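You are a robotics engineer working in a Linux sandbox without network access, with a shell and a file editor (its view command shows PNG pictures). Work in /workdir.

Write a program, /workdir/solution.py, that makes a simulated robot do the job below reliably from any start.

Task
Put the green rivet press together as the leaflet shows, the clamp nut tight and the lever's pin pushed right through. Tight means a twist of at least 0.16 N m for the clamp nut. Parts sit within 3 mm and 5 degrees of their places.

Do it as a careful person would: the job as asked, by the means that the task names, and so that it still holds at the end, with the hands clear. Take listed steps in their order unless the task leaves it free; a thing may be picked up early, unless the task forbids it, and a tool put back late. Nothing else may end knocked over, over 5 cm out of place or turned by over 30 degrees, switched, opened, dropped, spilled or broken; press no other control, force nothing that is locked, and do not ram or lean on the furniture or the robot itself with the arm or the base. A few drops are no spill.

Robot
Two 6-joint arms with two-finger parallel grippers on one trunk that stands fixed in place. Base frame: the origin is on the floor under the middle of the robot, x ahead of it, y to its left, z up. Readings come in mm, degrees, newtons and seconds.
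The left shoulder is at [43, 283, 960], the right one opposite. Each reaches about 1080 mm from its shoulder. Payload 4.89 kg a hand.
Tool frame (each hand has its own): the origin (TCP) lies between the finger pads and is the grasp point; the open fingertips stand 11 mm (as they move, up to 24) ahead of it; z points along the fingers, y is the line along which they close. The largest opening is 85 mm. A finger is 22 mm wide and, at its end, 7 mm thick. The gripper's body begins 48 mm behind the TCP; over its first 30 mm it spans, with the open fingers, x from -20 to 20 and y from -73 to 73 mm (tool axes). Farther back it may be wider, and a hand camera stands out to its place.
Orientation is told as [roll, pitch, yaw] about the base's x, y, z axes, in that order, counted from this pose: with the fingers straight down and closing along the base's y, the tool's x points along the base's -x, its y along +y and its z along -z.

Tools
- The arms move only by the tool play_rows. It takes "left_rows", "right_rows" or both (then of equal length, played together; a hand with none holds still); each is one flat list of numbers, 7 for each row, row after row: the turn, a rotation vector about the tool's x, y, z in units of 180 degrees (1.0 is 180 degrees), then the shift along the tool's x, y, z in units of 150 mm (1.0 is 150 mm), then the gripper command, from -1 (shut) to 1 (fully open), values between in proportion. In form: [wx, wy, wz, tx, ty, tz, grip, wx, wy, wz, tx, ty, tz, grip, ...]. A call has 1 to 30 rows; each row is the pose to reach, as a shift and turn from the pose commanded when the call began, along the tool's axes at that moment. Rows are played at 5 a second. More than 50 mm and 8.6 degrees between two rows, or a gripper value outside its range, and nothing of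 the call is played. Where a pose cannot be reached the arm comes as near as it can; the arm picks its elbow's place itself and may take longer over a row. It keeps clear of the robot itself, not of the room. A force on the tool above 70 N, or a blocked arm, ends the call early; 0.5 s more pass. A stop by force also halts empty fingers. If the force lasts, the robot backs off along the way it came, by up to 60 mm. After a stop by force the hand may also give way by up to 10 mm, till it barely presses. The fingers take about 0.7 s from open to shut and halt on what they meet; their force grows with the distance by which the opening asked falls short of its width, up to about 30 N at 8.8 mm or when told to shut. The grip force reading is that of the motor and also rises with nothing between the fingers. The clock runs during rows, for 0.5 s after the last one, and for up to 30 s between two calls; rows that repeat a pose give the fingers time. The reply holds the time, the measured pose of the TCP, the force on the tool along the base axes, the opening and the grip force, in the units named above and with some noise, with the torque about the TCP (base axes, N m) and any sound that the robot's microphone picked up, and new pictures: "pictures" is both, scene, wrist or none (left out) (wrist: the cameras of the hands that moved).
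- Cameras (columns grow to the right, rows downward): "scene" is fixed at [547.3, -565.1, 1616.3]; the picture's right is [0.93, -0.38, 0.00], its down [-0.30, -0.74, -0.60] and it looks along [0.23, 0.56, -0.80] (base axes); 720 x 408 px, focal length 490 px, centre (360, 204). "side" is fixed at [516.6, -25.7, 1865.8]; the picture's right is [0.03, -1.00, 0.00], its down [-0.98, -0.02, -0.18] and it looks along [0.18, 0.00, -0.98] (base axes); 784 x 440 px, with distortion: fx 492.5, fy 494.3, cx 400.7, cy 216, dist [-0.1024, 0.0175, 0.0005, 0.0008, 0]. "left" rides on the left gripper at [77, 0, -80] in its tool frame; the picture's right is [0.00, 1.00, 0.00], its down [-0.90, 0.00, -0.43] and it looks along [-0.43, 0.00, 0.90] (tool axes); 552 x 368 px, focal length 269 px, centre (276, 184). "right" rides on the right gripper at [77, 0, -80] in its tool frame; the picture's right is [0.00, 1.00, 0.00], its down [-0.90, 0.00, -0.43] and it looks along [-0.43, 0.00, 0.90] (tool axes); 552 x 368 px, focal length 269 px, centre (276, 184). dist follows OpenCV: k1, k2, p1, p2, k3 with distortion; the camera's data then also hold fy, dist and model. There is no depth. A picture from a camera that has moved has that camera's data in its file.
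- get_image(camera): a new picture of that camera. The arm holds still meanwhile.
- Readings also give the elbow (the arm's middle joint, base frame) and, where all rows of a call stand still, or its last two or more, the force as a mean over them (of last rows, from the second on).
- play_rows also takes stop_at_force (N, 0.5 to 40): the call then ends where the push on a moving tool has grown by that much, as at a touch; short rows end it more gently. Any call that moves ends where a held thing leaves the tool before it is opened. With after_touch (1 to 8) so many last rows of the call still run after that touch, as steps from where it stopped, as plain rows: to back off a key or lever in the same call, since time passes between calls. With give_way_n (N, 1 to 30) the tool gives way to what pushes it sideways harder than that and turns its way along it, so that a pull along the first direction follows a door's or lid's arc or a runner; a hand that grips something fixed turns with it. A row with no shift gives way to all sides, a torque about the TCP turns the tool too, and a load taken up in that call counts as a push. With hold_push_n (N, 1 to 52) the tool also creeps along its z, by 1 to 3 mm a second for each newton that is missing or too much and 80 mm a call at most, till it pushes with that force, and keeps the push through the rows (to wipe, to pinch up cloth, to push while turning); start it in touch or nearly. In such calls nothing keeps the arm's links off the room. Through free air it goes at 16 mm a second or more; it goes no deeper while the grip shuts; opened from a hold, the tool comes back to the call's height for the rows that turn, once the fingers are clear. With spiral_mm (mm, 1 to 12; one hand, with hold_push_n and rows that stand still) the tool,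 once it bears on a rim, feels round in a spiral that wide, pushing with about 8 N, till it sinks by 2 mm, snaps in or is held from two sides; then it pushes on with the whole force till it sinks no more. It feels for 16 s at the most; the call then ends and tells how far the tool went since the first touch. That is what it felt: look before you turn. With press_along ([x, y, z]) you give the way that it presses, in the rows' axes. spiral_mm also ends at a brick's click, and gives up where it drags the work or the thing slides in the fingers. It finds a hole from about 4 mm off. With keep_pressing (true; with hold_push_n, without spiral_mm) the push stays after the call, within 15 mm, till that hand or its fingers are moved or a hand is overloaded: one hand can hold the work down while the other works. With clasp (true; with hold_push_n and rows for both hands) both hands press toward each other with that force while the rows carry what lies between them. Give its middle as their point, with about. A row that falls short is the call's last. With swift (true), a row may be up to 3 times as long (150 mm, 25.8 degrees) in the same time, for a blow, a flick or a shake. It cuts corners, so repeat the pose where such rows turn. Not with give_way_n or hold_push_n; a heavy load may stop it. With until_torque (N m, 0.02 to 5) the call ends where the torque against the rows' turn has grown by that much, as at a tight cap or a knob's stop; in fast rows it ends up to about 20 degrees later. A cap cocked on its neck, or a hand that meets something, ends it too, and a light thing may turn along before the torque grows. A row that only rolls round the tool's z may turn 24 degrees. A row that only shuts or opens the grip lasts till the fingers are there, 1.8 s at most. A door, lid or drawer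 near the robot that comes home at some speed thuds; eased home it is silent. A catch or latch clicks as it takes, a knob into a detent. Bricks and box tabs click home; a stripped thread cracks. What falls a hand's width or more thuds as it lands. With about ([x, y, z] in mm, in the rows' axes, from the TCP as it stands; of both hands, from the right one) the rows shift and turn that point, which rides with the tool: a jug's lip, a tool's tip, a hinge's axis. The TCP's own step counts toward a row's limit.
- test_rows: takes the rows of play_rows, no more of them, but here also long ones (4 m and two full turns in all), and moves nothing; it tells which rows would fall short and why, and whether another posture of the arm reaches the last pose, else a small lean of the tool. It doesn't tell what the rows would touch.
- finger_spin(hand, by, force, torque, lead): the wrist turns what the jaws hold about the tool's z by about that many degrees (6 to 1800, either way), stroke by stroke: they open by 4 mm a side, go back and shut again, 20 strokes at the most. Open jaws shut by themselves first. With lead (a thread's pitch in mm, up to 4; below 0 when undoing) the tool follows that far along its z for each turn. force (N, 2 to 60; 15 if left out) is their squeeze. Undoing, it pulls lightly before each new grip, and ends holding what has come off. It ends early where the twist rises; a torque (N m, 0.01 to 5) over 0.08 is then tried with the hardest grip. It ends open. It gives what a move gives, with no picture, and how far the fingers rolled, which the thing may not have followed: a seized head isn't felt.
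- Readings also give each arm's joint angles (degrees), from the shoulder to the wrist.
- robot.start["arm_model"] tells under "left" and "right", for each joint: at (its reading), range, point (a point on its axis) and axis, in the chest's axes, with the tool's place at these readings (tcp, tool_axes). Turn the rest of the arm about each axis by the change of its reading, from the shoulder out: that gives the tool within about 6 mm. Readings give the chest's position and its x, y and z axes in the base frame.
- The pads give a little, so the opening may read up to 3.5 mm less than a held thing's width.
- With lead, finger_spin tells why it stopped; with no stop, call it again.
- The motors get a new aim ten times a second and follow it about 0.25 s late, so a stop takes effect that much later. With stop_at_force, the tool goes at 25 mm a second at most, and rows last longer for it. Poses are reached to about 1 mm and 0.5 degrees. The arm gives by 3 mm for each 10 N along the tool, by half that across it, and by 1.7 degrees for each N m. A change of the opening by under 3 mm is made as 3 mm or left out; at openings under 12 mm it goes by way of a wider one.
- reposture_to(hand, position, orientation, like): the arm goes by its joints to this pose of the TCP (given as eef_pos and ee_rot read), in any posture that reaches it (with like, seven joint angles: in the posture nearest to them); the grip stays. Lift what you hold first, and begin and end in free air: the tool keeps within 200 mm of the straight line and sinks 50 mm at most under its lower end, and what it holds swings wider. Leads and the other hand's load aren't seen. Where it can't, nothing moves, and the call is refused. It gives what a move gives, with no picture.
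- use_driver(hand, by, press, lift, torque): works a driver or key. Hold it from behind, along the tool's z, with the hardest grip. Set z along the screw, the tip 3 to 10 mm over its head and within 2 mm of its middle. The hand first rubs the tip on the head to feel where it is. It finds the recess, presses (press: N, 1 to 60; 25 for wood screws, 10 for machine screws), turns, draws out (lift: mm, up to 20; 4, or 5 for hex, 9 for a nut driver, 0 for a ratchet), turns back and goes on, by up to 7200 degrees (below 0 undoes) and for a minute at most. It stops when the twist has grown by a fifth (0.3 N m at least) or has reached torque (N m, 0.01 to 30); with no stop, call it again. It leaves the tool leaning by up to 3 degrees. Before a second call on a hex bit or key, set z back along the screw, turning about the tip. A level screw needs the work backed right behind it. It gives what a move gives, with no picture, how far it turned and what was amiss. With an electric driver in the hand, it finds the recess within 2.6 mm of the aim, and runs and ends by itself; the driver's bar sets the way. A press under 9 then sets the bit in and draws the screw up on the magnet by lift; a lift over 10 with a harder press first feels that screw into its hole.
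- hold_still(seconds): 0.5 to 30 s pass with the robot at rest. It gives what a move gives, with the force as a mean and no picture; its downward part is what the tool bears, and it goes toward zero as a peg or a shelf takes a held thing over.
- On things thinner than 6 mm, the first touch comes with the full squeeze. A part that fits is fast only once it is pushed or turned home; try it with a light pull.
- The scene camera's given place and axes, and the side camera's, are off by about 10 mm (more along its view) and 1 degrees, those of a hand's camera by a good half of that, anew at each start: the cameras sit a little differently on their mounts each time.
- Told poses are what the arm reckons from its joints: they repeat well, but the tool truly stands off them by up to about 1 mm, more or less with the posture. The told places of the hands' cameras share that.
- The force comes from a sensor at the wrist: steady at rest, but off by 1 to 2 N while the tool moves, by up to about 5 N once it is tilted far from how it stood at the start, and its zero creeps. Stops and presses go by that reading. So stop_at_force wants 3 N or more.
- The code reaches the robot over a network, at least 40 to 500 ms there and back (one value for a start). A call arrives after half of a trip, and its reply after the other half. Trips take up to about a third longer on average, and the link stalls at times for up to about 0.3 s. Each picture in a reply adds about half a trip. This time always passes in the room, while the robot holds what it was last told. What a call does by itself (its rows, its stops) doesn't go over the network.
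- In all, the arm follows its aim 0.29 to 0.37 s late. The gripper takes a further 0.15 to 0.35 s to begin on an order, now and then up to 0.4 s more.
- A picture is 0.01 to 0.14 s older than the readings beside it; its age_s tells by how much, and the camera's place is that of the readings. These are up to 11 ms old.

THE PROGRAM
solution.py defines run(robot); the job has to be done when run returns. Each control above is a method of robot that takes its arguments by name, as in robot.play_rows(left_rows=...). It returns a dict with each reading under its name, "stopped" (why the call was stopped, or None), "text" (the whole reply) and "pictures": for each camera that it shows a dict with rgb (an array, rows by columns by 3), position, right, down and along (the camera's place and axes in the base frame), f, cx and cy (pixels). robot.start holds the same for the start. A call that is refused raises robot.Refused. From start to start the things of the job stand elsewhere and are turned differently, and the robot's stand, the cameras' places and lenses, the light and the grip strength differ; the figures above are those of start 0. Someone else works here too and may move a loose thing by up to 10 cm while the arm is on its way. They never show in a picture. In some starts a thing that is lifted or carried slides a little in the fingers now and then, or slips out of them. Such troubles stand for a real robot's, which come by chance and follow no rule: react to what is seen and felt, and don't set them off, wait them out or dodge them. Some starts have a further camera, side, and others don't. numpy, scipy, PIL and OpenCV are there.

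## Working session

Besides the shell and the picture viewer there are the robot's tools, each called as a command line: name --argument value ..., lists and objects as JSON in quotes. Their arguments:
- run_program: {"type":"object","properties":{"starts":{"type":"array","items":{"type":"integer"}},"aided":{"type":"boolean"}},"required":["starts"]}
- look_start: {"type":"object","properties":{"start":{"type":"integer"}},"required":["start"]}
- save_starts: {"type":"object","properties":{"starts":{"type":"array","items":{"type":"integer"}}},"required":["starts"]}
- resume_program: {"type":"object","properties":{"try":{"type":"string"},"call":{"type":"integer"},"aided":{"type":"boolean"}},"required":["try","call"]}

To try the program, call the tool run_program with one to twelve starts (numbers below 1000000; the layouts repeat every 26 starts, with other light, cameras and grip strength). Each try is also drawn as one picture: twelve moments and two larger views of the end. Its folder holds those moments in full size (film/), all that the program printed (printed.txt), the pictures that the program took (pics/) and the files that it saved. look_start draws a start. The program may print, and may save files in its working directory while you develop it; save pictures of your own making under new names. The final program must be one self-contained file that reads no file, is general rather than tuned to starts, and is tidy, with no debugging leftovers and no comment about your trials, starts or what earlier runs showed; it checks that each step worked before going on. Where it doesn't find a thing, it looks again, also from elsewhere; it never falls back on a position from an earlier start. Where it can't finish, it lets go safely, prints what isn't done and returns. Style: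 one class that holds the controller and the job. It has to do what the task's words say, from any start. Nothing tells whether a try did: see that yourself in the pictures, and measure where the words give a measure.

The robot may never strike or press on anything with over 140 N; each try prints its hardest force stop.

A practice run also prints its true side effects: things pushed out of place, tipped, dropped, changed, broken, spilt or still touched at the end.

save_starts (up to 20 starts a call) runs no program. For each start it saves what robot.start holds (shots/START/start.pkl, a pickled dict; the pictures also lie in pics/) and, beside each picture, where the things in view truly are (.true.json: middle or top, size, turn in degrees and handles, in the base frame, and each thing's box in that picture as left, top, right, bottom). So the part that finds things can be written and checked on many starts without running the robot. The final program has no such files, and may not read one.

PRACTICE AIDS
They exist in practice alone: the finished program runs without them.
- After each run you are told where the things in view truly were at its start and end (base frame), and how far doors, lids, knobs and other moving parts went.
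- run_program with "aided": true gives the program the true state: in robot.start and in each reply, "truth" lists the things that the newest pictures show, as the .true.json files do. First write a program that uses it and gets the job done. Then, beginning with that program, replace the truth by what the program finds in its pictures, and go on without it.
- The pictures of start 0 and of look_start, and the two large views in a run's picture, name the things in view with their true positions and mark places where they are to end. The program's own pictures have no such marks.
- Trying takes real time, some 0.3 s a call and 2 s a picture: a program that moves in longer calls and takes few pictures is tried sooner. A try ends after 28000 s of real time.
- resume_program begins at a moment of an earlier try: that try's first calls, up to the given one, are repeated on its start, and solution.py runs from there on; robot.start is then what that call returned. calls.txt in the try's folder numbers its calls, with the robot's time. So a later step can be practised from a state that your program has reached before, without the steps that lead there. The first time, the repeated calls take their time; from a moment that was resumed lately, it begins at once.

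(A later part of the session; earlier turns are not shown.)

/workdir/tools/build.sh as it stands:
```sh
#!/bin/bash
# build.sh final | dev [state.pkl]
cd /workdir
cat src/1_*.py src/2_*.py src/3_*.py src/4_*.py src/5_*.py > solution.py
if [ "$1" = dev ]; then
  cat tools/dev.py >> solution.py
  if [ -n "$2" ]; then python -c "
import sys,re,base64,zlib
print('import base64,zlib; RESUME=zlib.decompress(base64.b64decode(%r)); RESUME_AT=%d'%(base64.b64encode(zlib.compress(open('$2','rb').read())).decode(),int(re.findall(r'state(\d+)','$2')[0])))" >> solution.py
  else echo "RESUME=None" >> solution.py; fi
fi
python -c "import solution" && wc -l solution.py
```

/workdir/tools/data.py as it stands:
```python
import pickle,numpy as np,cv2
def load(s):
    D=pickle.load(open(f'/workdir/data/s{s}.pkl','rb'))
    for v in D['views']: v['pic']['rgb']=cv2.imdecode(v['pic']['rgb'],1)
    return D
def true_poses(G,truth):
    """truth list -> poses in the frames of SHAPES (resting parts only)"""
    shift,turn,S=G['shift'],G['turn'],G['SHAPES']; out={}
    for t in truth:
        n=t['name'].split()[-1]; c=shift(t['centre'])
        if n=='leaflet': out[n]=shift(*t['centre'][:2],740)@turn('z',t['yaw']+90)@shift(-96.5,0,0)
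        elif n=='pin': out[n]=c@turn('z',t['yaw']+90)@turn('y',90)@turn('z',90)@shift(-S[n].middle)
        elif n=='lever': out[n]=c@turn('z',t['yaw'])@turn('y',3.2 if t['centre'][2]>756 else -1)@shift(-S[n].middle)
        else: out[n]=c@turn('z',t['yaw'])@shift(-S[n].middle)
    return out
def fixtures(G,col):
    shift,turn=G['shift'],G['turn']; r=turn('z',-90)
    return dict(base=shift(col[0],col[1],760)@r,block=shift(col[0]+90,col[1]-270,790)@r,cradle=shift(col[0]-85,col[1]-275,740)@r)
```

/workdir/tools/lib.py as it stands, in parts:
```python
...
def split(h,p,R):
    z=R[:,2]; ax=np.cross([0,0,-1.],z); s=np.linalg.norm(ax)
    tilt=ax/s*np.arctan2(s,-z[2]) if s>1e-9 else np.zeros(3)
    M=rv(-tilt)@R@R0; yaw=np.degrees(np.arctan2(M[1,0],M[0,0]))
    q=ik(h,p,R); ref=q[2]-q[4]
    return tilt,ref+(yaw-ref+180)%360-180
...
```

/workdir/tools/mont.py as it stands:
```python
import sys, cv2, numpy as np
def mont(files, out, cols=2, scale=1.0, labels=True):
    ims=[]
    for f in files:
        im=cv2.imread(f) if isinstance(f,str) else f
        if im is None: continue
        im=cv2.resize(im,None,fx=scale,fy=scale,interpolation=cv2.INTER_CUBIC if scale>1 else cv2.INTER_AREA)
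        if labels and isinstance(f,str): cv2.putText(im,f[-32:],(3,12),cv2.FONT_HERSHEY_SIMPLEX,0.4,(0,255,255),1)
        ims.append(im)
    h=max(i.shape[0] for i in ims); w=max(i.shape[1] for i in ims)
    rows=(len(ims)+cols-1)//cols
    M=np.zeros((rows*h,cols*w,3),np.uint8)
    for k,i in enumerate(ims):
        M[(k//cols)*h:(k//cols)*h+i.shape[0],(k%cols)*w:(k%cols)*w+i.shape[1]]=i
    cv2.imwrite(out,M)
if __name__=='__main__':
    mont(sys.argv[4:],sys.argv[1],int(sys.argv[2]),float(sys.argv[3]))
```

```bash
cd /workdir && tools/build.sh final && awk 'length>120' solution.py | wc -l && grep -n "truth\|open(\|pickle" solution.py | head; cp solution.py /workdir/final_v1.py.txt
```

```text
1601 solution.py
0
```

run_program --starts '[26,28,30,32]'

```text
start 26: the program ran to its end; ended at 1301 s after 618 calls; force stops 0; side effects: none; picture: runs/040_start26/film.png
truly, at the start (base frame, mm): brass rivet die middle [880.0, -170.0, 793.0], turned -90.0 degrees; die guard middle [939.0, 460.0, 749.0], turned 9.0 degrees; column collar middle [800.0, 231.0, 770.0], turned -59.0 degrees; press head middle [663.0, 202.0, 786.0], turned 111.0 degrees; return spring middle [640.0, -183.0, 755.0], turned 106.0 degrees; press ram middle [892.0, 88.0, 787.0], turned -140.0 degrees; press lever middle [705.0, -210.0, 758.0], turned -90.0 degrees; pivot pin middle [894.0, -302.0, 748.0], turned -79.0 degrees; clamp nut middle [1026.0, 346.0, 748.0], turned 59.0 degrees
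truly, at the end (base frame, mm): brass rivet die middle [790.0, 0.0, 763.0], turned -105.0 degrees; die guard middle [789.0, 0.0, 769.0], turned -6.0 degrees; column collar middle [790.0, 100.0, 790.0], turned -89.0 degrees; press head middle [790.0, 61.0, 866.0], turned -90.0 degrees; return spring middle [791.0, 1.0, 864.0], turned -165.0 degrees; press ram middle [892.0, 87.0, 787.0], turned -140.0 degrees; press lever middle [790.0, -63.0, 872.0], turned -90.0 degrees; pivot pin middle [780.0, 36.0, 901.0], turned -90.0 degrees; clamp nut middle [790.0, 100.0, 858.0], turned 56.0 degrees
spring: the spring does not go in
ram: the ram has slipped out
lever: the lever does not go in
Not done: straightening

start 28: the program ran to its end; ended at 1145 s after 495 calls; force stops 0; side effects: none; picture: runs/040_start28/film.png
truly, at the start (base frame, mm): brass rivet die middle [880.0, -170.0, 793.0], turned -90.0 degrees; die guard middle [853.0, 369.0, 749.0], turned -112.0 degrees; column collar middle [672.0, 126.0, 770.0], turned -178.0 degrees; press head middle [714.0, 240.0, 786.0], turned -15.0 degrees; return spring middle [894.0, 134.0, 755.0], turned 82.0 degrees; press ram middle [947.0, -301.0, 787.0], turned 50.0 degrees; press lever middle [776.0, -88.0, 751.0], turned -177.0 degrees; pivot pin middle [865.0, -322.0, 748.0], turned -84.0 degrees; clamp nut middle [951.0, 277.0, 748.0], turned -48.0 degrees
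truly, at the end (base frame, mm): brass rivet die middle [790.0, 0.0, 763.0], turned -60.0 degrees; die guard middle [789.0, 1.0, 769.0], turned -155.0 degrees; column collar middle [790.0, 100.0, 790.0], turned 121.0 degrees; press head middle [790.0, 60.0, 866.0], turned -90.0 degrees; return spring middle [790.0, -1.0, 864.0], turned -177.0 degrees; press ram middle [791.0, 0.0, 844.0], turned 96.0 degrees; press lever middle [789.0, -67.0, 897.0], turned -90.0 degrees; pivot pin middle [779.0, 36.0, 901.0], turned -90.0 degrees; clamp nut middle [790.0, 100.0, 858.0], turned -91.0 degrees
The press is put together.

start 30: the program ran to its end; ended at 1276 s after 548 calls; force stops 0; side effects: none; picture: runs/040_start30/film.png
truly, at the start (base frame, mm): brass rivet die middle [930.0, -220.0, 793.0], turned -90.0 degrees; die guard middle [902.0, 314.0, 749.0], turned 12.0 degrees; column collar middle [672.0, 103.0, 770.0], turned -103.0 degrees; press head middle [805.0, 397.0, 786.0], turned 172.0 degrees; return spring middle [718.0, 22.0, 755.0], turned 168.0 degrees; press ram middle [922.0, -128.0, 787.0], turned 100.0 degrees; press lever middle [816.0, -200.0, 753.0], turned -112.0 degrees; pivot pin middle [789.0, -380.0, 748.0], turned -63.0 degrees; clamp nut middle [1007.0, 191.0, 748.0], turned -28.0 degrees
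truly, at the end (base frame, mm): brass rivet die middle [840.0, -50.0, 763.0], turned -46.0 degrees; die guard middle [840.0, -51.0, 769.0], turned 27.0 degrees; column collar middle [840.0, 50.0, 790.0], turned -149.0 degrees; press head middle [840.0, 10.0, 866.0], turned -90.0 degrees; return spring middle [841.0, -51.0, 864.0], turned -117.0 degrees; press ram middle [840.0, -50.0, 844.0], turned 160.0 degrees; press lever middle [840.0, -116.0, 898.0], turned -90.0 degrees; pivot pin middle [830.0, -14.0, 901.0], turned -90.0 degrees; clamp nut middle [840.0, 50.0, 858.0], turned -43.0 degrees
spring: the spring does not go in
The press is put together.

start 32: the program ran to its end; ended at 1553 s after 609 calls; force stops 0; side effects: none; picture: runs/040_start32/film.png
truly, at the start (base frame, mm): brass rivet die middle [880.0, -220.0, 793.0], turned -90.0 degrees; die guard middle [976.0, 256.0, 749.0], turned -73.0 degrees; column collar middle [964.0, 11.0, 770.0], turned 148.0 degrees; press head middle [744.0, 342.0, 786.0], turned 136.0 degrees; return spring middle [781.0, 157.0, 755.0], turned -45.0 degrees; press ram middle [911.0, -145.0, 787.0], turned 178.0 degrees; press lever middle [730.0, -323.0, 751.0], turned 76.0 degrees; pivot pin middle [890.0, -365.0, 748.0], turned -104.0 degrees; clamp nut middle [885.0, 166.0, 748.0], turned 111.0 degrees
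truly, at the end (base frame, mm): brass rivet die middle [790.0, -50.0, 763.0], turned -135.0 degrees; die guard middle [790.0, -50.0, 769.0], turned -58.0 degrees; column collar middle [790.0, 50.0, 790.0], turned 99.0 degrees; press head middle [790.0, 11.0, 866.0], turned -90.0 degrees; return spring middle [790.0, -50.0, 864.0], turned 59.0 degrees; press ram middle [790.0, -50.0, 844.0], turned -97.0 degrees; press lever middle [789.0, -116.0, 897.0], turned -90.0 degrees; pivot pin middle [779.0, -14.0, 901.0], turned -89.0 degrees; clamp nut middle [790.0, 50.0, 858.0], turned 76.0 degrees
ram: the right hand was stopped on its way
lever: the right hand was stopped on its way
The press is put together.
```

View /workdir/runs/040_start26/film.png

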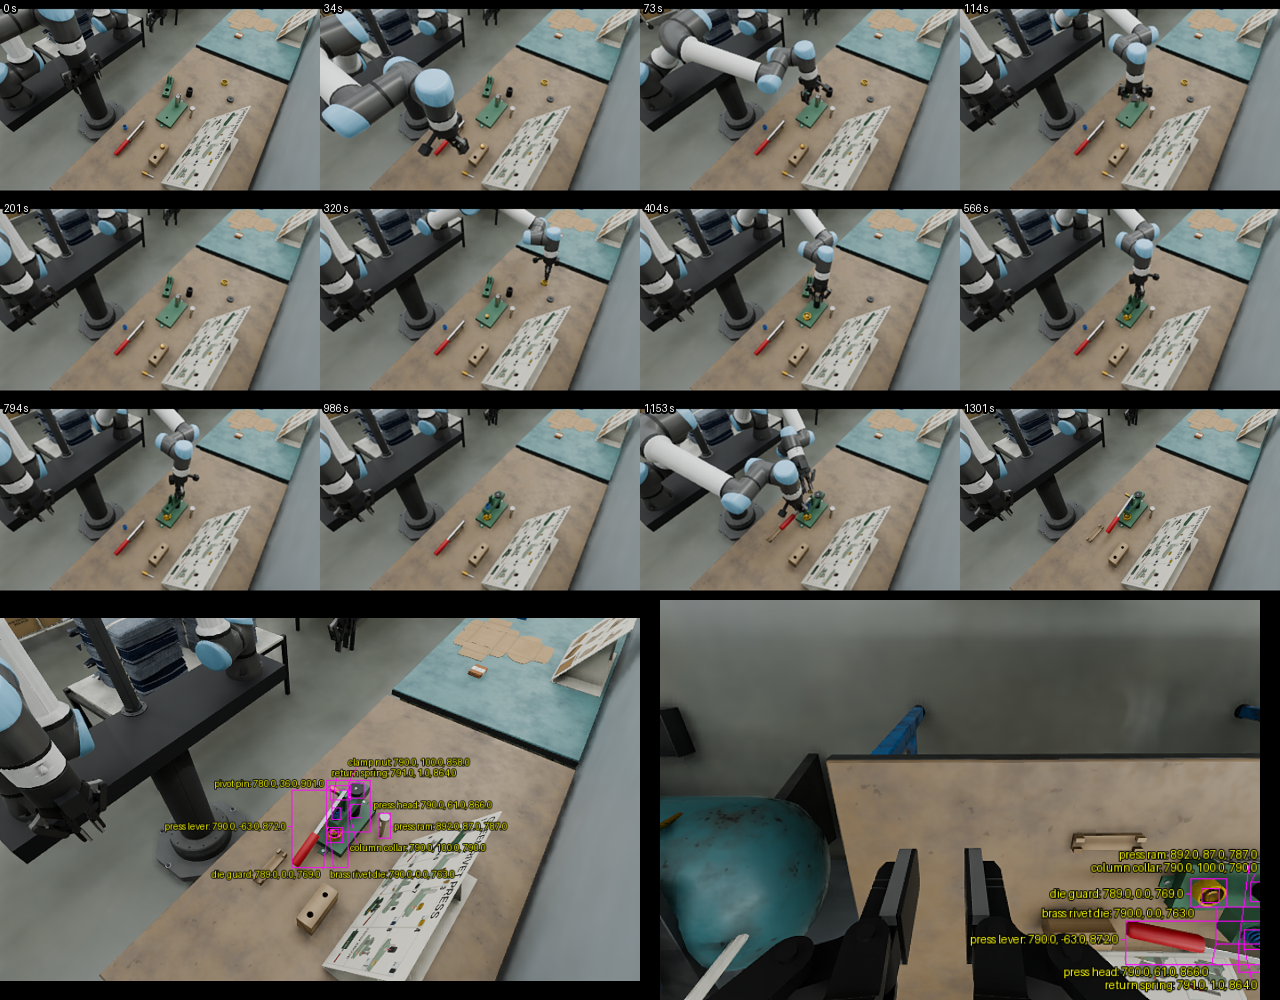

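```bash
cd /workdir/runs/040_start26 && ls | head; ls pics | wc -l; ls pics | head -5; head -20 calls.txt | cut -c1-250; cat printed.txt
```

```text
calls.txt
film
film.png
pics
printed.txt
solution.py
242
000_left.json
000_left.png
000_right.json
000_right.png
000_scene.json
1 3.1 s play_rows
2 4.2 s play_rows
3 7.1 s play_rows
4 8.2 s play_rows
5 8.3 s get_image
6 12.2 s play_rows
7 13.3 s play_rows
8 13.4 s get_image
9 18.3 s play_rows
10 19.4 s play_rows
11 19.5 s get_image
12 23.4 s play_rows
13 24.5 s play_rows
14 27.6 s play_rows
15 28.7 s play_rows
16 28.8 s get_image
17 32.7 s play_rows
18 33.8 s play_rows
19 33.9 s get_image
20 38.8 s play_rows
spring: the spring does not go in
ram: the ram has slipped out
lever: the lever does not go in
Not done: straightening
```

```bash
cd /workdir/runs/040_start26 && grep get_image calls.txt | awk '{print NR": "$1" "$2}' | tr '\n' ';' ; ls pics/*.png | tr '\n' ' ' | sed 's/pics\///g'; cat /workdir/tools/off.py; cat pics/050_*.json
```

```text
1: 5 8.3;2: 8 13.4;3: 11 19.5;4: 16 28.8;5: 19 33.9;6: 22 40.0;7: 25 53.8;8: 28 58.9;9: 31 64.2;10: 34 69.3;11: 37 74.4;12: 44 93.2;13: 47 97.8;14: 50 103.1;15: 53 108.8;16: 56 113.7;17: 59 129.8;18: 65 154.4;19: 70 180.0;20: 73 189.8;21: 78 208.3;22: 84 228.5;23: 90 249.1;24: 93 269.0;25: 96 273.0;26: 103 283.1;27: 107 288.6;28: 109 289.8;29: 112 295.8;30: 115 299.5;31: 122 322.4;32: 125 326.4;33: 131 335.4;34: 135 344.8;35: 137 346.1;36: 140 352.1;37: 143 355.6;38: 146 364.2;39: 149 368.3;40: 156 378.1;41: 160 383.7;42: 162 384.9;43: 167 404.4;44: 170 408.6;45: 174 418.6;46: 179 425.0;47: 187 436.2;48: 192 448.2;49: 193 449.2;50: 198 458.1;51: 199 458.1;52: 201 461.6;53: 202 461.8;54: 206 472.5;55: 207 472.6;56: 213 483.5;57: 216 494.0;58: 220 499.1;59: 227 509.6;60: 231 517.5;61: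 233 519.6;62: 236 525.1;63: 239 529.7;64: 242 534.9;65: 362 853.6;66: 369 871.7;67: 374 877.9;68: 380 886.9;69: 383 894.3;70: 386 902.5;71: 387 902.6;72: 389 904.0;73: 390 904.1;74: 419 949.6;75: 422 956.3;76: 423 956.4;77: 425 958.9;78: 426 959.0;79: 429 963.0;80: 430 963.1;81: 437 976.3;82: 443 996.8;83: 447 1001.9;84: 454 1011.7;85: 462 1025.3;86: 465 1031.5;87: 470 1048.4;88: 473 1052.5;89: 479 1061.6;90: 492 1096.2;91: 495 1100.3;92: 501 1109.3;93: 508 1124.7;94: 511 1129.3;95: 517 1138.5;96: 520 1144.3;97: 525 1153.0;98: 526 1153.1;99: 528 1156.1;100: 529 1156.2;101: 531 1159.3;102: 532 1159.4;103: 572 1218.9;104: 575 1225.4;105: 576 1225.5;106: 578 1228.8;107: 579 1228.9;108: 582 1236.8;109: 586 1243.8;110: 588 1245.2;111: 591 1252.9;112: 602 1272.8;113: 603 1272.9;114: 605 1276.7;115: 606 1276.8;116: 610 1284.0;117: 611 1284.1;000_left.png 000_right.png 000_scene.png 000_side.png 006_left.png 010_left.png 014_left.png 021_right.png 025_right.png 029_right.png 033_right.png 037_right.png 041_right.png 045_right.png 049_right.png 058_left.png 062_left.png 066_left.png 070_left.png 074_left.png 078_left.png 086_right.png 092_left.png 096_left.png 102_right.png 109_left.png 116_right.png 120_right.png 123_right.png 131_right.png 135_right.png 137_right.png 140_right.png 144_right.png 152_left.png 155_left.png 161_left.png 166_left.png 168_left.png 171_left.png 174_left.png 178_left.png 181_left.png 188_left.png 193_left.png 195_left.png 201_left.png 204_left.png 208_left.png 213_left.png 222_left.png 227_left.png 228_left.png 234_left.png 235_right.png 237_left.png 238_right.png 242_left.png 243_right.png 250_left.png 253_left.png 257_left.png 265_left.png 269_left.png 271_left.png 274_left.png 277_left.png 281_left.png 409_left.png 416_right.png 421_right.png 428_right.png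 431_right.png 434_right.png 435_left.png 437_right.png 438_left.png 468_right.png 471_right.png 472_left.png 474_right.png 475_left.png 478_right.png 479_left.png 486_right.png 493_left.png 497_left.png 504_left.png 512_left.png 515_left.png 521_right.png 524_right.png 530_right.png 544_left.png 547_left.png 553_left.png 560_right.png 563_right.png 569_right.png 572_right.png 578_right.png 579_left.png 581_right.png 582_left.png 584_right.png 585_left.png 626_right.png 629_right.png 630_left.png 632_right.png 633_left.png 636_right.png 640_left.png 642_left.png 645_left.png 656_right.png 657_left.png 659_right.png 660_left.png 665_right.png 666_left.png """offline harness"""
import sys,time,pickle,glob; sys.path.insert(0,'/workdir/tools')
from data import *
from mont import mont
exec(''.join(open(f).read() for f in sorted(glob.glob('/workdir/src/[1-5]_*.py'))))
np.set_printoptions(precision=1, suppress=True, linewidth=200)
class Off(RivetPress):
    def __init__(self):
        self.bench_colour={}; self.where={}; self.mount_error={h:np.eye(4) for h in HANDS}; self.robot=self; self.held={}; self.done=[]; self.handled=set(); self.mishaps=dict.fromkeys(SEATS,0); self.last_seen={}
        a=np.radians(25.5); M=shift(77.6,0,-80.1); M[:3,:3]=[[0,-np.cos(a),-np.sin(a)],[1,0,0],[0,-np.sin(a),np.cos(a)]]
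        self.mount={h:M for h in HANDS}; self.shoulder={'left':np.array([60,420,960.]),'right':np.array([60,-420,960.])}
        self.aim={h:shift(self.shoulder[h]+[460,0,100])@attitude(0) for h in HANDS}; self.cur={'gap':85}; self.opening=dict.fromkeys(HANDS,85)
    def get_image(self,camera): return {'pictures':{camera:self.cur['pic']}}
    def tool(self,h): return self.cur['tools'][h] if 'tools' in self.cur else shift(0,0,3000)
    def gap(self,h): return self.cur['gaps'][h] if 'gaps' in self.cur else self.cur['gap']
    def view(self,v):
        self.cur=v; w=self.look(v['h']); w.rgb=v['pic']['rgb']; w.truth=v.get('truth'); w.tag=v.get('tag'); return w
    def saved(self,run,n,state=True):
        f=f'/workdir/runs/{run}/view{n:04d}.pkl'; v=pickle.load(open(f,'rb')); v['h']=v['hand']; v['pic']['rgb']=cv2.imdecode(v['pic']['rgb'],1)
        if state:
            for k in 'where mount mount_error bench bench_colour done'.split(): setattr(self,k,v[k])
            self.held={h:SimpleNamespace(**l) for h,l in v['held'].items()}; self.aim=dict(v['tools'])
        return self.view(v)
G=globals()
def numbers(run): return sorted(int(f[-8:-4]) for f in glob.glob(f'/workdir/runs/{run}/view*.pkl'))
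def draw(b,view,things,sc=2,crop=None,flip=True):
    im=cv2.resize(view.rgb[...,::-1],None,fx=sc,fy=sc,interpolation=cv2.INTER_CUBIC); im=(255*(im/255.)**.8).astype(np.uint8); allp=[]
    for n,T in things.items():
        P=apply(T,outline_of(SHAPES[n],apply(invert(T),b.eye(view)[:3,3]))[0]); uv=b.project(view,P)[0]; allp.append(uv)
        for q in (uv[b.in_sight(view,n,T,P)]+.5)*sc-.5: cv2.circle(im,tuple(np.round(q*8).astype(int)),7,(255,0,255),-1,cv2.LINE_AA,3)
    if crop:
        c=(np.vstack(allp).mean(0)*sc).astype(int); im=cv2.getRectSubPix(im,(crop,crop),tuple(map(float,c)))
    return np.ascontiguousarray(im[::-1,::-1] if flip else im)cat: 'pics/050_*.json': No such file or directory
```

```bash
cd /workdir && cat tools/mont.py; cat > tools/pics.py <<'E'
"""pics.py RUN out cols name... : montage of a run's pictures (turned upright)"""
import sys,cv2,numpy as np,glob
run,out,cols=sys.argv[1],sys.argv[2],int(sys.argv[3]); ims=[]
for n in sys.argv[4:]:
    f=glob.glob(f'/workdir/runs/{run}/pics/{int(n):03d}_*.png')[0]; im=np.ascontiguousarray(cv2.imread(f)[::-1,::-1]); im=(255*(im/255.)**.8).astype(np.uint8)
    cv2.putText(im,f.split('/')[-1],(5,20),0,.6,(0,255,255),2); ims.append(im)
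while len(ims)%cols: ims.append(0*ims[0])
cv2.imwrite(out,np.vstack([np.hstack(ims[i:i+cols]) for i in range(0,len(ims),cols)]))
E
python tools/pics.py 040_start26 /tmp/a.png 3 434 435 437 438 468 471 472 474 475 478 479 486
python tools/pics.py 040_start26 /tmp/b.png 3 493 497 504 512 515 521; cat runs/040_start26/pics/434_right.json; sed -n 436,466p runs/040_start26/calls.txt | tr '\n' ';'
```

```text
import sys, cv2, numpy as np
def mont(files, out, cols=2, scale=1.0, labels=True):
    ims=[]
    for f in files:
        im=cv2.imread(f) if isinstance(f,str) else f
        if im is None: continue
        im=cv2.resize(im,None,fx=scale,fy=scale,interpolation=cv2.INTER_CUBIC if scale>1 else cv2.INTER_AREA)
        if labels and isinstance(f,str): cv2.putText(im,f[-32:],(3,12),cv2.FONT_HERSHEY_SIMPLEX,0.4,(0,255,255),1)
        ims.append(im)
    h=max(i.shape[0] for i in ims); w=max(i.shape[1] for i in ims)
    rows=(len(ims)+cols-1)//cols
    M=np.zeros((rows*h,cols*w,3),np.uint8)
    for k,i in enumerate(ims):
        M[(k//cols)*h:(k//cols)*h+i.shape[0],(k%cols)*w:(k%cols)*w+i.shape[1]]=i
    cv2.imwrite(out,M)
if __name__=='__main__':
    mont(sys.argv[4:],sys.argv[1],int(sys.argv[2]),float(sys.argv[3]))
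{"position": [788.0, -94.0, 961.1], "right": [-0.9999, 0.0134, -0.001], "down": [0.0102, 0.8096, 0.5868], "along": [0.0088, 0.5868, -0.8097], "f": 269.2, "cx": 276.0, "cy": 184.0, "age_s": 0.092}436 976.3 s play_rows;437 976.3 s get_image;438 986.5 s play_rows;439 987.6 s play_rows;440 988.7 s play_rows;441 995.6 s play_rows;442 996.7 s play_rows;443 996.8 s get_image;444 998.1 s play_rows;445 999.2 s play_rows;446 1001.9 s play_rows;447 1001.9 s get_image;448 1003.2 s play_rows;449 1004.3 s play_rows;450 1006.4 s play_rows;451 1008.3 s play_rows;452 1010.1 s play_rows;453 1011.6 s play_rows;454 1011.7 s get_image;455 1013.6 s play_rows;456 1016.1 s play_rows;457 1018.6 s play_rows;458 1020.1 s play_rows;459 1021.2 s play_rows;460 1024.2 s play_rows;461 1025.3 s play_rows;462 1025.3 s get_image;463 1030.3 s play_rows;464 1031.4 s play_rows;465 1031.5 s get_image;466 1039.6 s play_rows;
```

View /tmp/a.png

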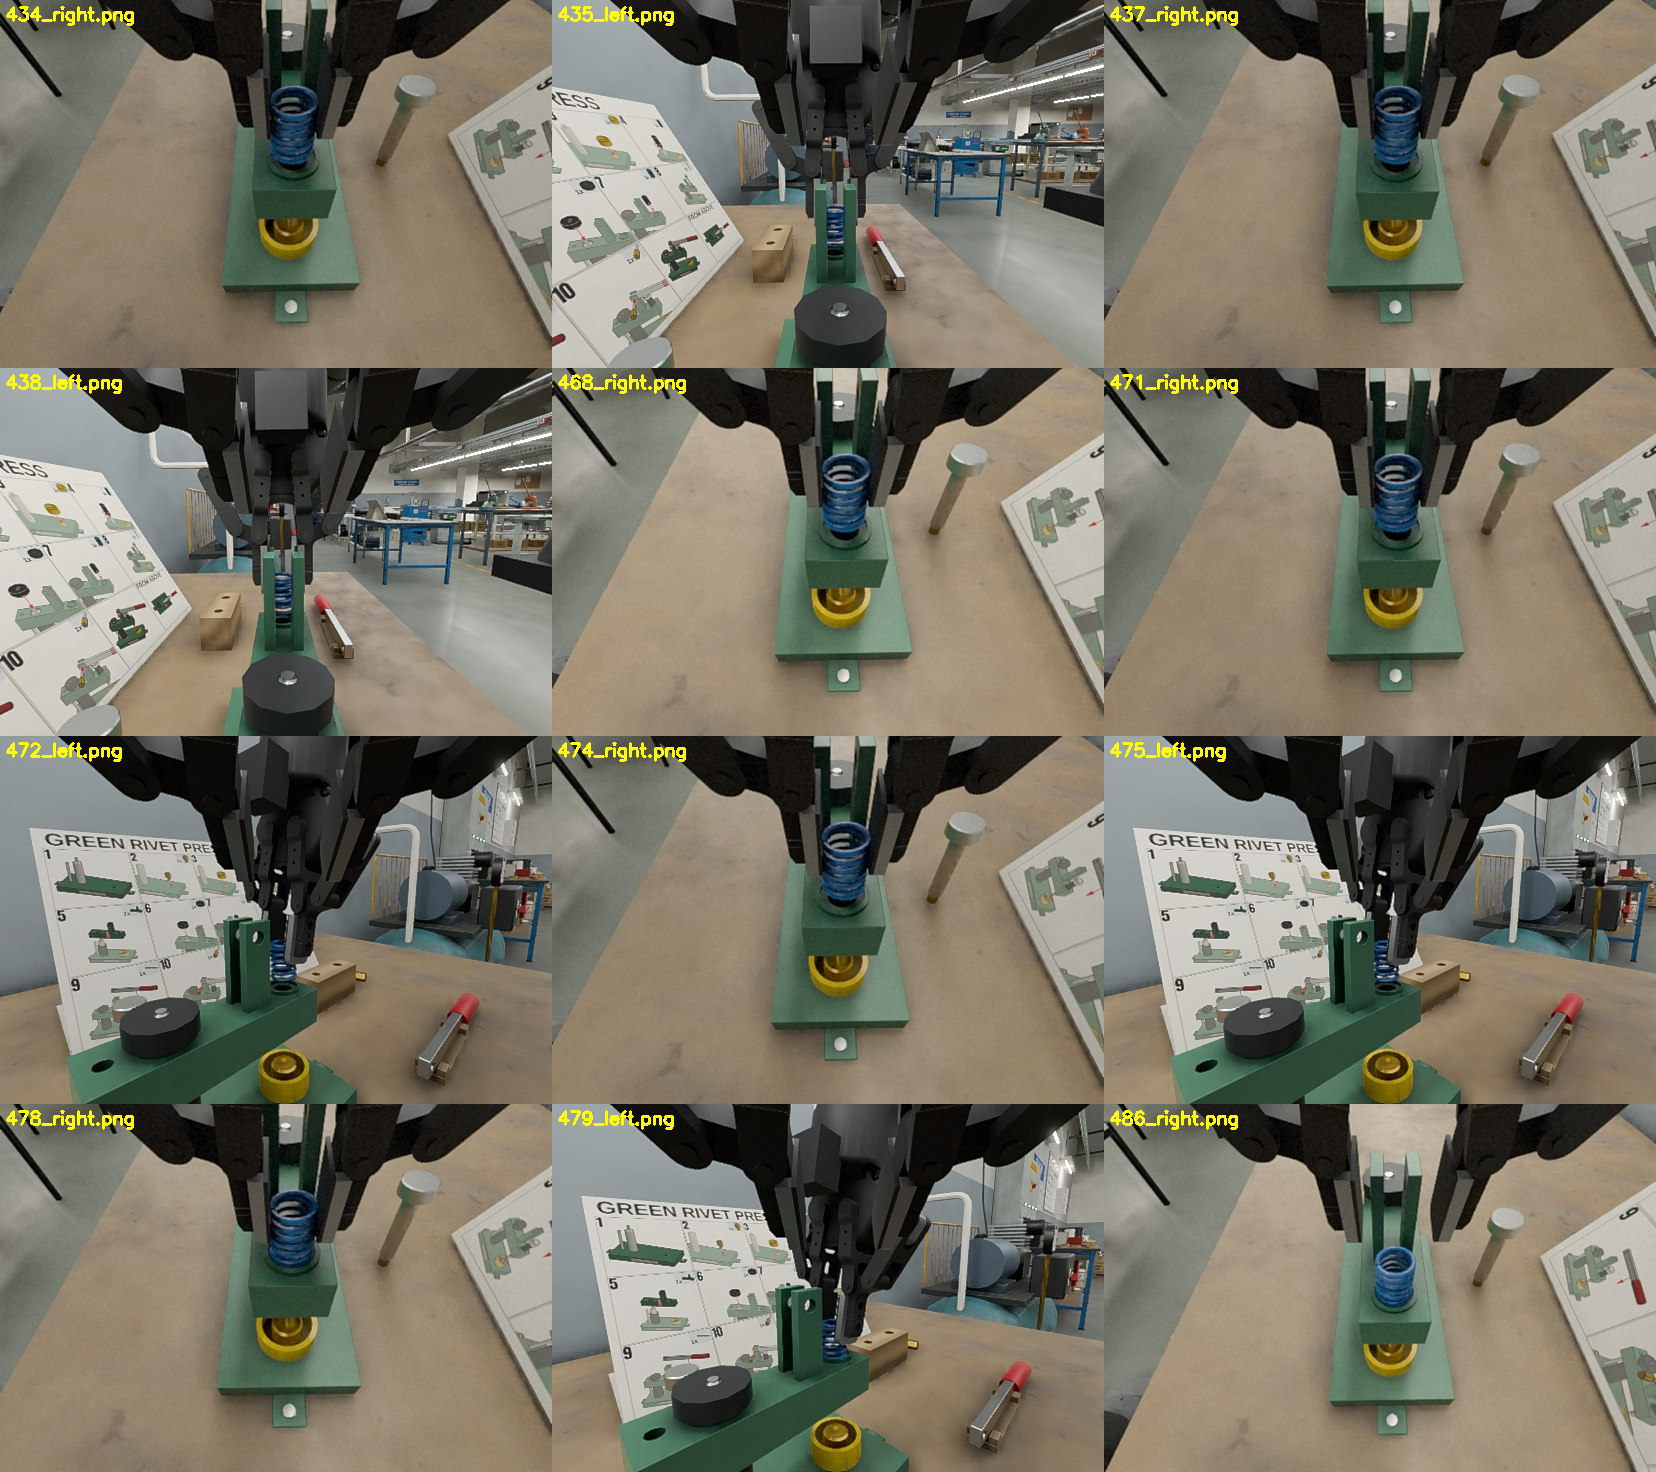

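View /tmp/b.png

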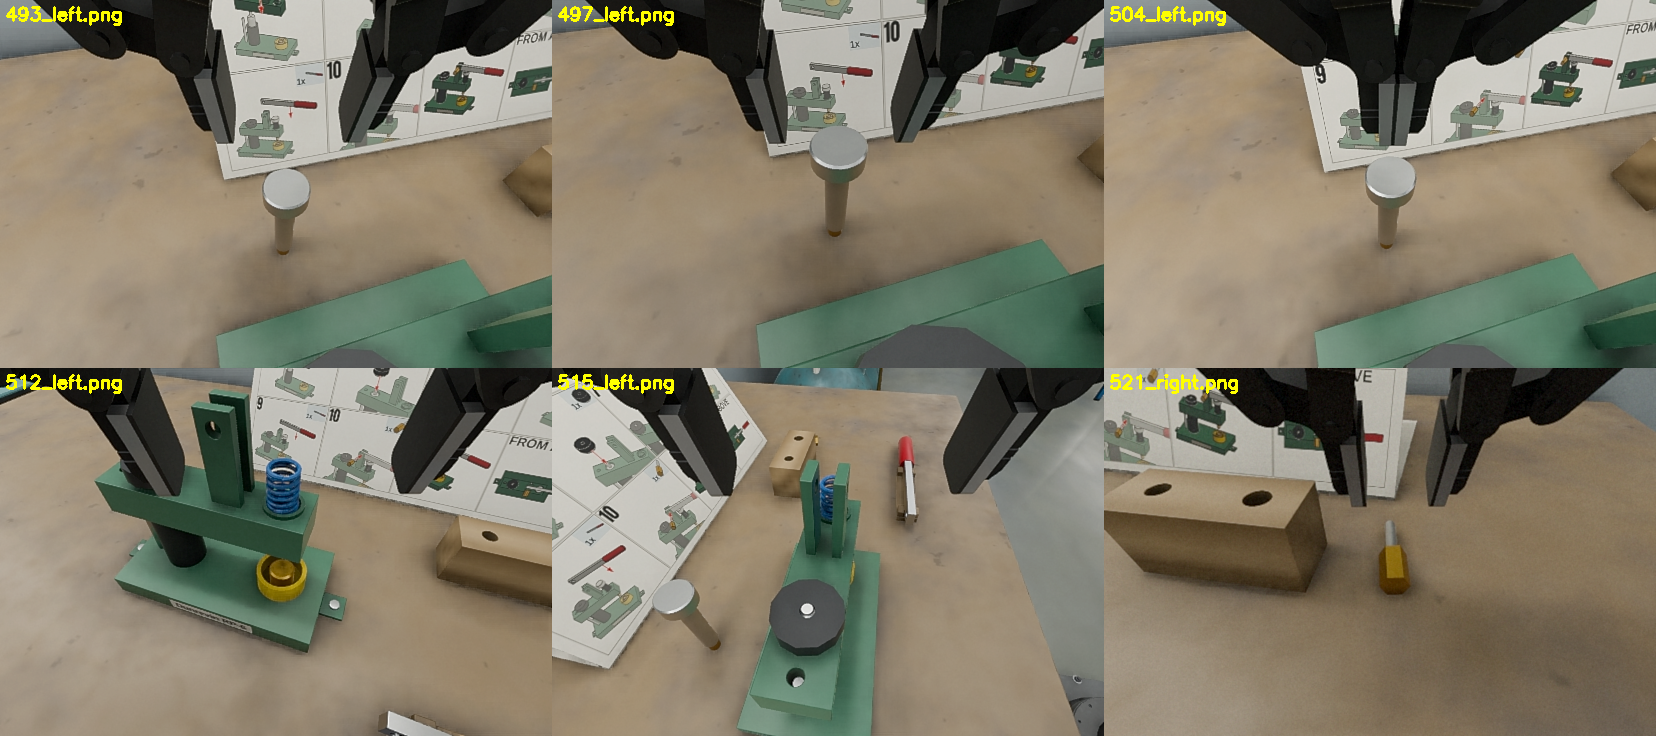

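```bash
cd /workdir && for r in runs/038_* runs/039_*; do grep ' sits ' $r/log.txt | sed 's/  */ /g' | sed -E 's/.*sits ([a-z]+) (True|False) .* sup ([0-9.]+) col ([0-9.]+).*/\1 \2 \3 \4/'; done | sort | awk '{a[$1]=a[$1]" "substr($2,1,1)$3"/"$4} END{for(k in a) print k":"a[k]}'; tools/build.sh dev
```

```text
guard: T0.84/0.53 T0.87/0.56 T0.88/0.55 T0.88/0.56 T0.88/0.56 T0.88/0.57 T0.88/0.58 T0.88/0.62 T0.88/0.63 T0.88/0.63 T0.88/0.64 T0.88/0.64 T0.88/0.65 T0.88/0.66 T0.88/0.67 T0.88/0.68
nut: T0.65/0.73 T0.69/0.67 T0.71/0.66 T0.72/0.67 T0.73/0.65 T0.75/0.50 T0.75/0.63 T0.75/0.63 T0.75/0.67 T0.75/0.68 T0.76/0.55 T0.76/0.64 T0.76/0.70 T0.77/0.66 T0.77/0.71 T0.78/0.63 T0.78/0.66 T0.78/0.67 T0.79/0.51 T0.79/0.60 T0.79/0.62 T0.79/0.67 T0.79/0.68 T0.80/0.68 T0.80/0.71 T0.82/0.57 T0.82/0.64 T0.82/0.65 T0.83/0.53 T0.84/0.52 T0.84/0.63 T0.85/0.50
die: F0.32/0.00 T0.74/0.42 T0.75/0.53 T0.77/0.53 T0.80/0.46 T0.80/0.53 T0.80/0.55 T0.81/0.37 T0.81/0.51 T0.82/0.51 T0.83/0.41 T0.83/0.44 T0.84/0.43 T0.84/0.55 T0.84/0.63 T0.85/0.39 T0.85/0.44
ram: F0.40/0.05 T0.57/0.34 T0.58/0.68 T0.61/0.73 T0.67/0.86 T0.68/0.86 T0.71/0.84 T0.73/0.85 T0.75/0.83 T0.76/0.75 T0.77/0.84 T0.78/0.85 T0.78/0.86 T0.79/0.84 T0.79/0.86 T0.81/0.85 T0.84/0.84
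spring: F0.30/0.00 T0.57/0.53 T0.70/0.54 T0.70/0.60 T0.71/0.67 T0.73/0.64 T0.75/0.71 T0.77/0.56 T0.78/0.66 T0.80/0.67 T0.81/0.68 T0.82/0.65 T0.82/0.68 T0.82/0.68 T0.84/0.55 T0.84/0.66 T0.85/0.62
lever: T0.74/0.35 T0.75/0.39 T0.76/0.18 T0.77/0.21 T0.77/0.28 T0.77/0.40 T0.78/0.22 T0.79/0.28 T0.79/0.39 T0.79/0.42 T0.80/0.21 T0.82/0.42 T0.82/0.43 T0.84/0.42 T0.84/0.44
head: T0.48/0.50 T0.49/0.41 T0.52/0.28 T0.58/0.31 T0.59/0.44 T0.60/0.47 T0.61/0.44 T0.61/0.50 T0.63/0.44 T0.64/0.26 T0.64/0.30 T0.64/0.42 T0.65/0.47 T0.66/0.62 T0.69/0.49 T0.72/0.60
collar: T0.66/0.26 T0.69/0.21 T0.69/0.26 T0.69/0.32 T0.70/0.18 T0.71/0.18 T0.71/0.31 T0.72/0.19 T0.72/0.24 T0.72/0.28 T0.74/0.19 T0.75/0.16 T0.76/0.34 T0.77/0.20 T0.80/0.13 T0.83/0.18
1732 solution.py
```

run_program --starts '[26,30,32,27]' --aided true

```text
start 26: the program ran to its end; ended at 1566 s after 633 calls; force stops 0; side effects: none; picture: runs/041_start26/film.png
truly, at the start (base frame, mm): brass rivet die middle [880.0, -170.0, 793.0], turned -90.0 degrees; die guard middle [939.0, 460.0, 749.0], turned 9.0 degrees; column collar middle [800.0, 231.0, 770.0], turned -59.0 degrees; press head middle [663.0, 202.0, 786.0], turned 111.0 degrees; return spring middle [640.0, -183.0, 755.0], turned 106.0 degrees; press ram middle [892.0, 88.0, 787.0], turned -140.0 degrees; press lever middle [705.0, -210.0, 758.0], turned -90.0 degrees; pivot pin middle [894.0, -302.0, 748.0], turned -79.0 degrees; clamp nut middle [1026.0, 346.0, 748.0], turned 59.0 degrees
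truly, at the end (base frame, mm): brass rivet die middle [790.0, 0.0, 763.0], turned -45.0 degrees; die guard middle [790.0, 0.0, 769.0], turned -6.0 degrees; column collar middle [790.0, 100.0, 790.0], turned -90.0 degrees; press head middle [790.0, 61.0, 866.0], turned -90.0 degrees; return spring middle [791.0, -1.0, 864.0], turned -165.0 degrees; press ram middle [790.0, 0.0, 844.0], turned 145.0 degrees; press lever middle [790.0, -65.0, 898.0], turned -90.0 degrees; pivot pin middle [780.0, 37.0, 901.0], turned -90.0 degrees; clamp nut middle [790.0, 100.0, 858.0], turned 13.0 degrees
[633 1566s] END cpu 357

start 30: the program ran to its end; ended at 1485 s after 649 calls; force stops 0; side effects: none; picture: runs/041_start30/film.png
truly, at the start (base frame, mm): brass rivet die middle [930.0, -220.0, 793.0], turned -90.0 degrees; die guard middle [902.0, 314.0, 749.0], turned 12.0 degrees; column collar middle [672.0, 103.0, 770.0], turned -103.0 degrees; press head middle [805.0, 397.0, 786.0], turned 172.0 degrees; return spring middle [718.0, 22.0, 755.0], turned 168.0 degrees; press ram middle [922.0, -128.0, 787.0], turned 100.0 degrees; press lever middle [816.0, -200.0, 753.0], turned -112.0 degrees; pivot pin middle [789.0, -380.0, 748.0], turned -63.0 degrees; clamp nut middle [1007.0, 191.0, 748.0], turned -28.0 degrees
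truly, at the end (base frame, mm): brass rivet die middle [840.0, -50.0, 763.0], turned -45.0 degrees; die guard middle [840.0, -51.0, 769.0], turned 27.0 degrees; column collar middle [840.0, 50.0, 790.0], turned -149.0 degrees; press head middle [840.0, 10.0, 866.0], turned -90.0 degrees; return spring middle [841.0, -51.0, 864.0], turned -116.0 degrees; press ram middle [841.0, -50.0, 844.0], turned 175.0 degrees; press lever middle [840.0, -116.0, 897.0], turned -90.0 degrees; pivot pin middle [830.0, -14.0, 901.0], turned -90.0 degrees; clamp nut middle [840.0, 50.0, 858.0], turned -46.0 degrees
[649 1484s] END cpu 225

start 32: the program ran to its end; ended at 1524 s after 637 calls; force stops 0; side effects: none; picture: runs/041_start32/film.png
truly, at the start (base frame, mm): brass rivet die middle [880.0, -220.0, 793.0], turned -90.0 degrees; die guard middle [976.0, 256.0, 749.0], turned -73.0 degrees; column collar middle [964.0, 11.0, 770.0], turned 148.0 degrees; press head middle [744.0, 342.0, 786.0], turned 136.0 degrees; return spring middle [781.0, 157.0, 755.0], turned -45.0 degrees; press ram middle [911.0, -145.0, 787.0], turned 178.0 degrees; press lever middle [730.0, -323.0, 751.0], turned 76.0 degrees; pivot pin middle [890.0, -365.0, 748.0], turned -104.0 degrees; clamp nut middle [885.0, 166.0, 748.0], turned 111.0 degrees
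truly, at the end (base frame, mm): brass rivet die middle [790.0, -50.0, 763.0], turned -45.0 degrees; die guard middle [790.0, -50.0, 769.0], turned -49.0 degrees; column collar middle [790.0, 49.0, 790.0], turned -1.0 degrees; press head middle [791.0, 11.0, 866.0], turned -89.0 degrees; return spring middle [792.0, -50.0, 864.0], turned 61.0 degrees; press ram middle [792.0, -50.0, 844.0], turned -150.0 degrees; press lever middle [791.0, -116.0, 897.0], turned -90.0 degrees; pivot pin middle [781.0, -14.0, 901.0], turned -88.0 degrees; clamp nut middle [790.0, 50.0, 858.0], turned 76.0 degrees
[637 1524s] END cpu 278

start 27: the program ran to its end; ended at 1584 s after 591 calls; force stops 0; side effects: none; picture: runs/041_start27/film.png
truly, at the start (base frame, mm): brass rivet die middle [930.0, -220.0, 793.0], turned -90.0 degrees; die guard middle [762.0, 192.0, 749.0], turned -65.0 degrees; column collar middle [1058.0, 261.0, 770.0], turned 147.0 degrees; press head middle [992.0, 64.0, 786.0], turned 127.0 degrees; return spring middle [876.0, 168.0, 755.0], turned 89.0 degrees; press ram middle [818.0, -293.0, 787.0], turned -124.0 degrees; press lever middle [755.0, -260.0, 758.0], turned -90.0 degrees; pivot pin middle [989.0, -311.0, 748.0], turned -67.0 degrees; clamp nut middle [948.0, 332.0, 748.0], turned -11.0 degrees
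truly, at the end (base frame, mm): brass rivet die middle [840.0, -50.0, 763.0], turned -90.0 degrees; die guard middle [840.0, -50.0, 769.0], turned -65.0 degrees; column collar middle [840.0, 49.0, 790.0], turned 87.0 degrees; press head middle [840.0, 10.0, 866.0], turned -90.0 degrees; return spring middle [840.0, -51.0, 864.0], turned 178.0 degrees; press ram middle [840.0, -51.0, 844.0], turned -63.0 degrees; press lever middle [840.0, -117.0, 897.0], turned -90.0 degrees; pivot pin middle [830.0, -15.0, 901.0], turned -89.0 degrees; clamp nut middle [840.0, 50.0, 858.0], turned -63.0 degrees
[591 1584s] END cpu 325
```

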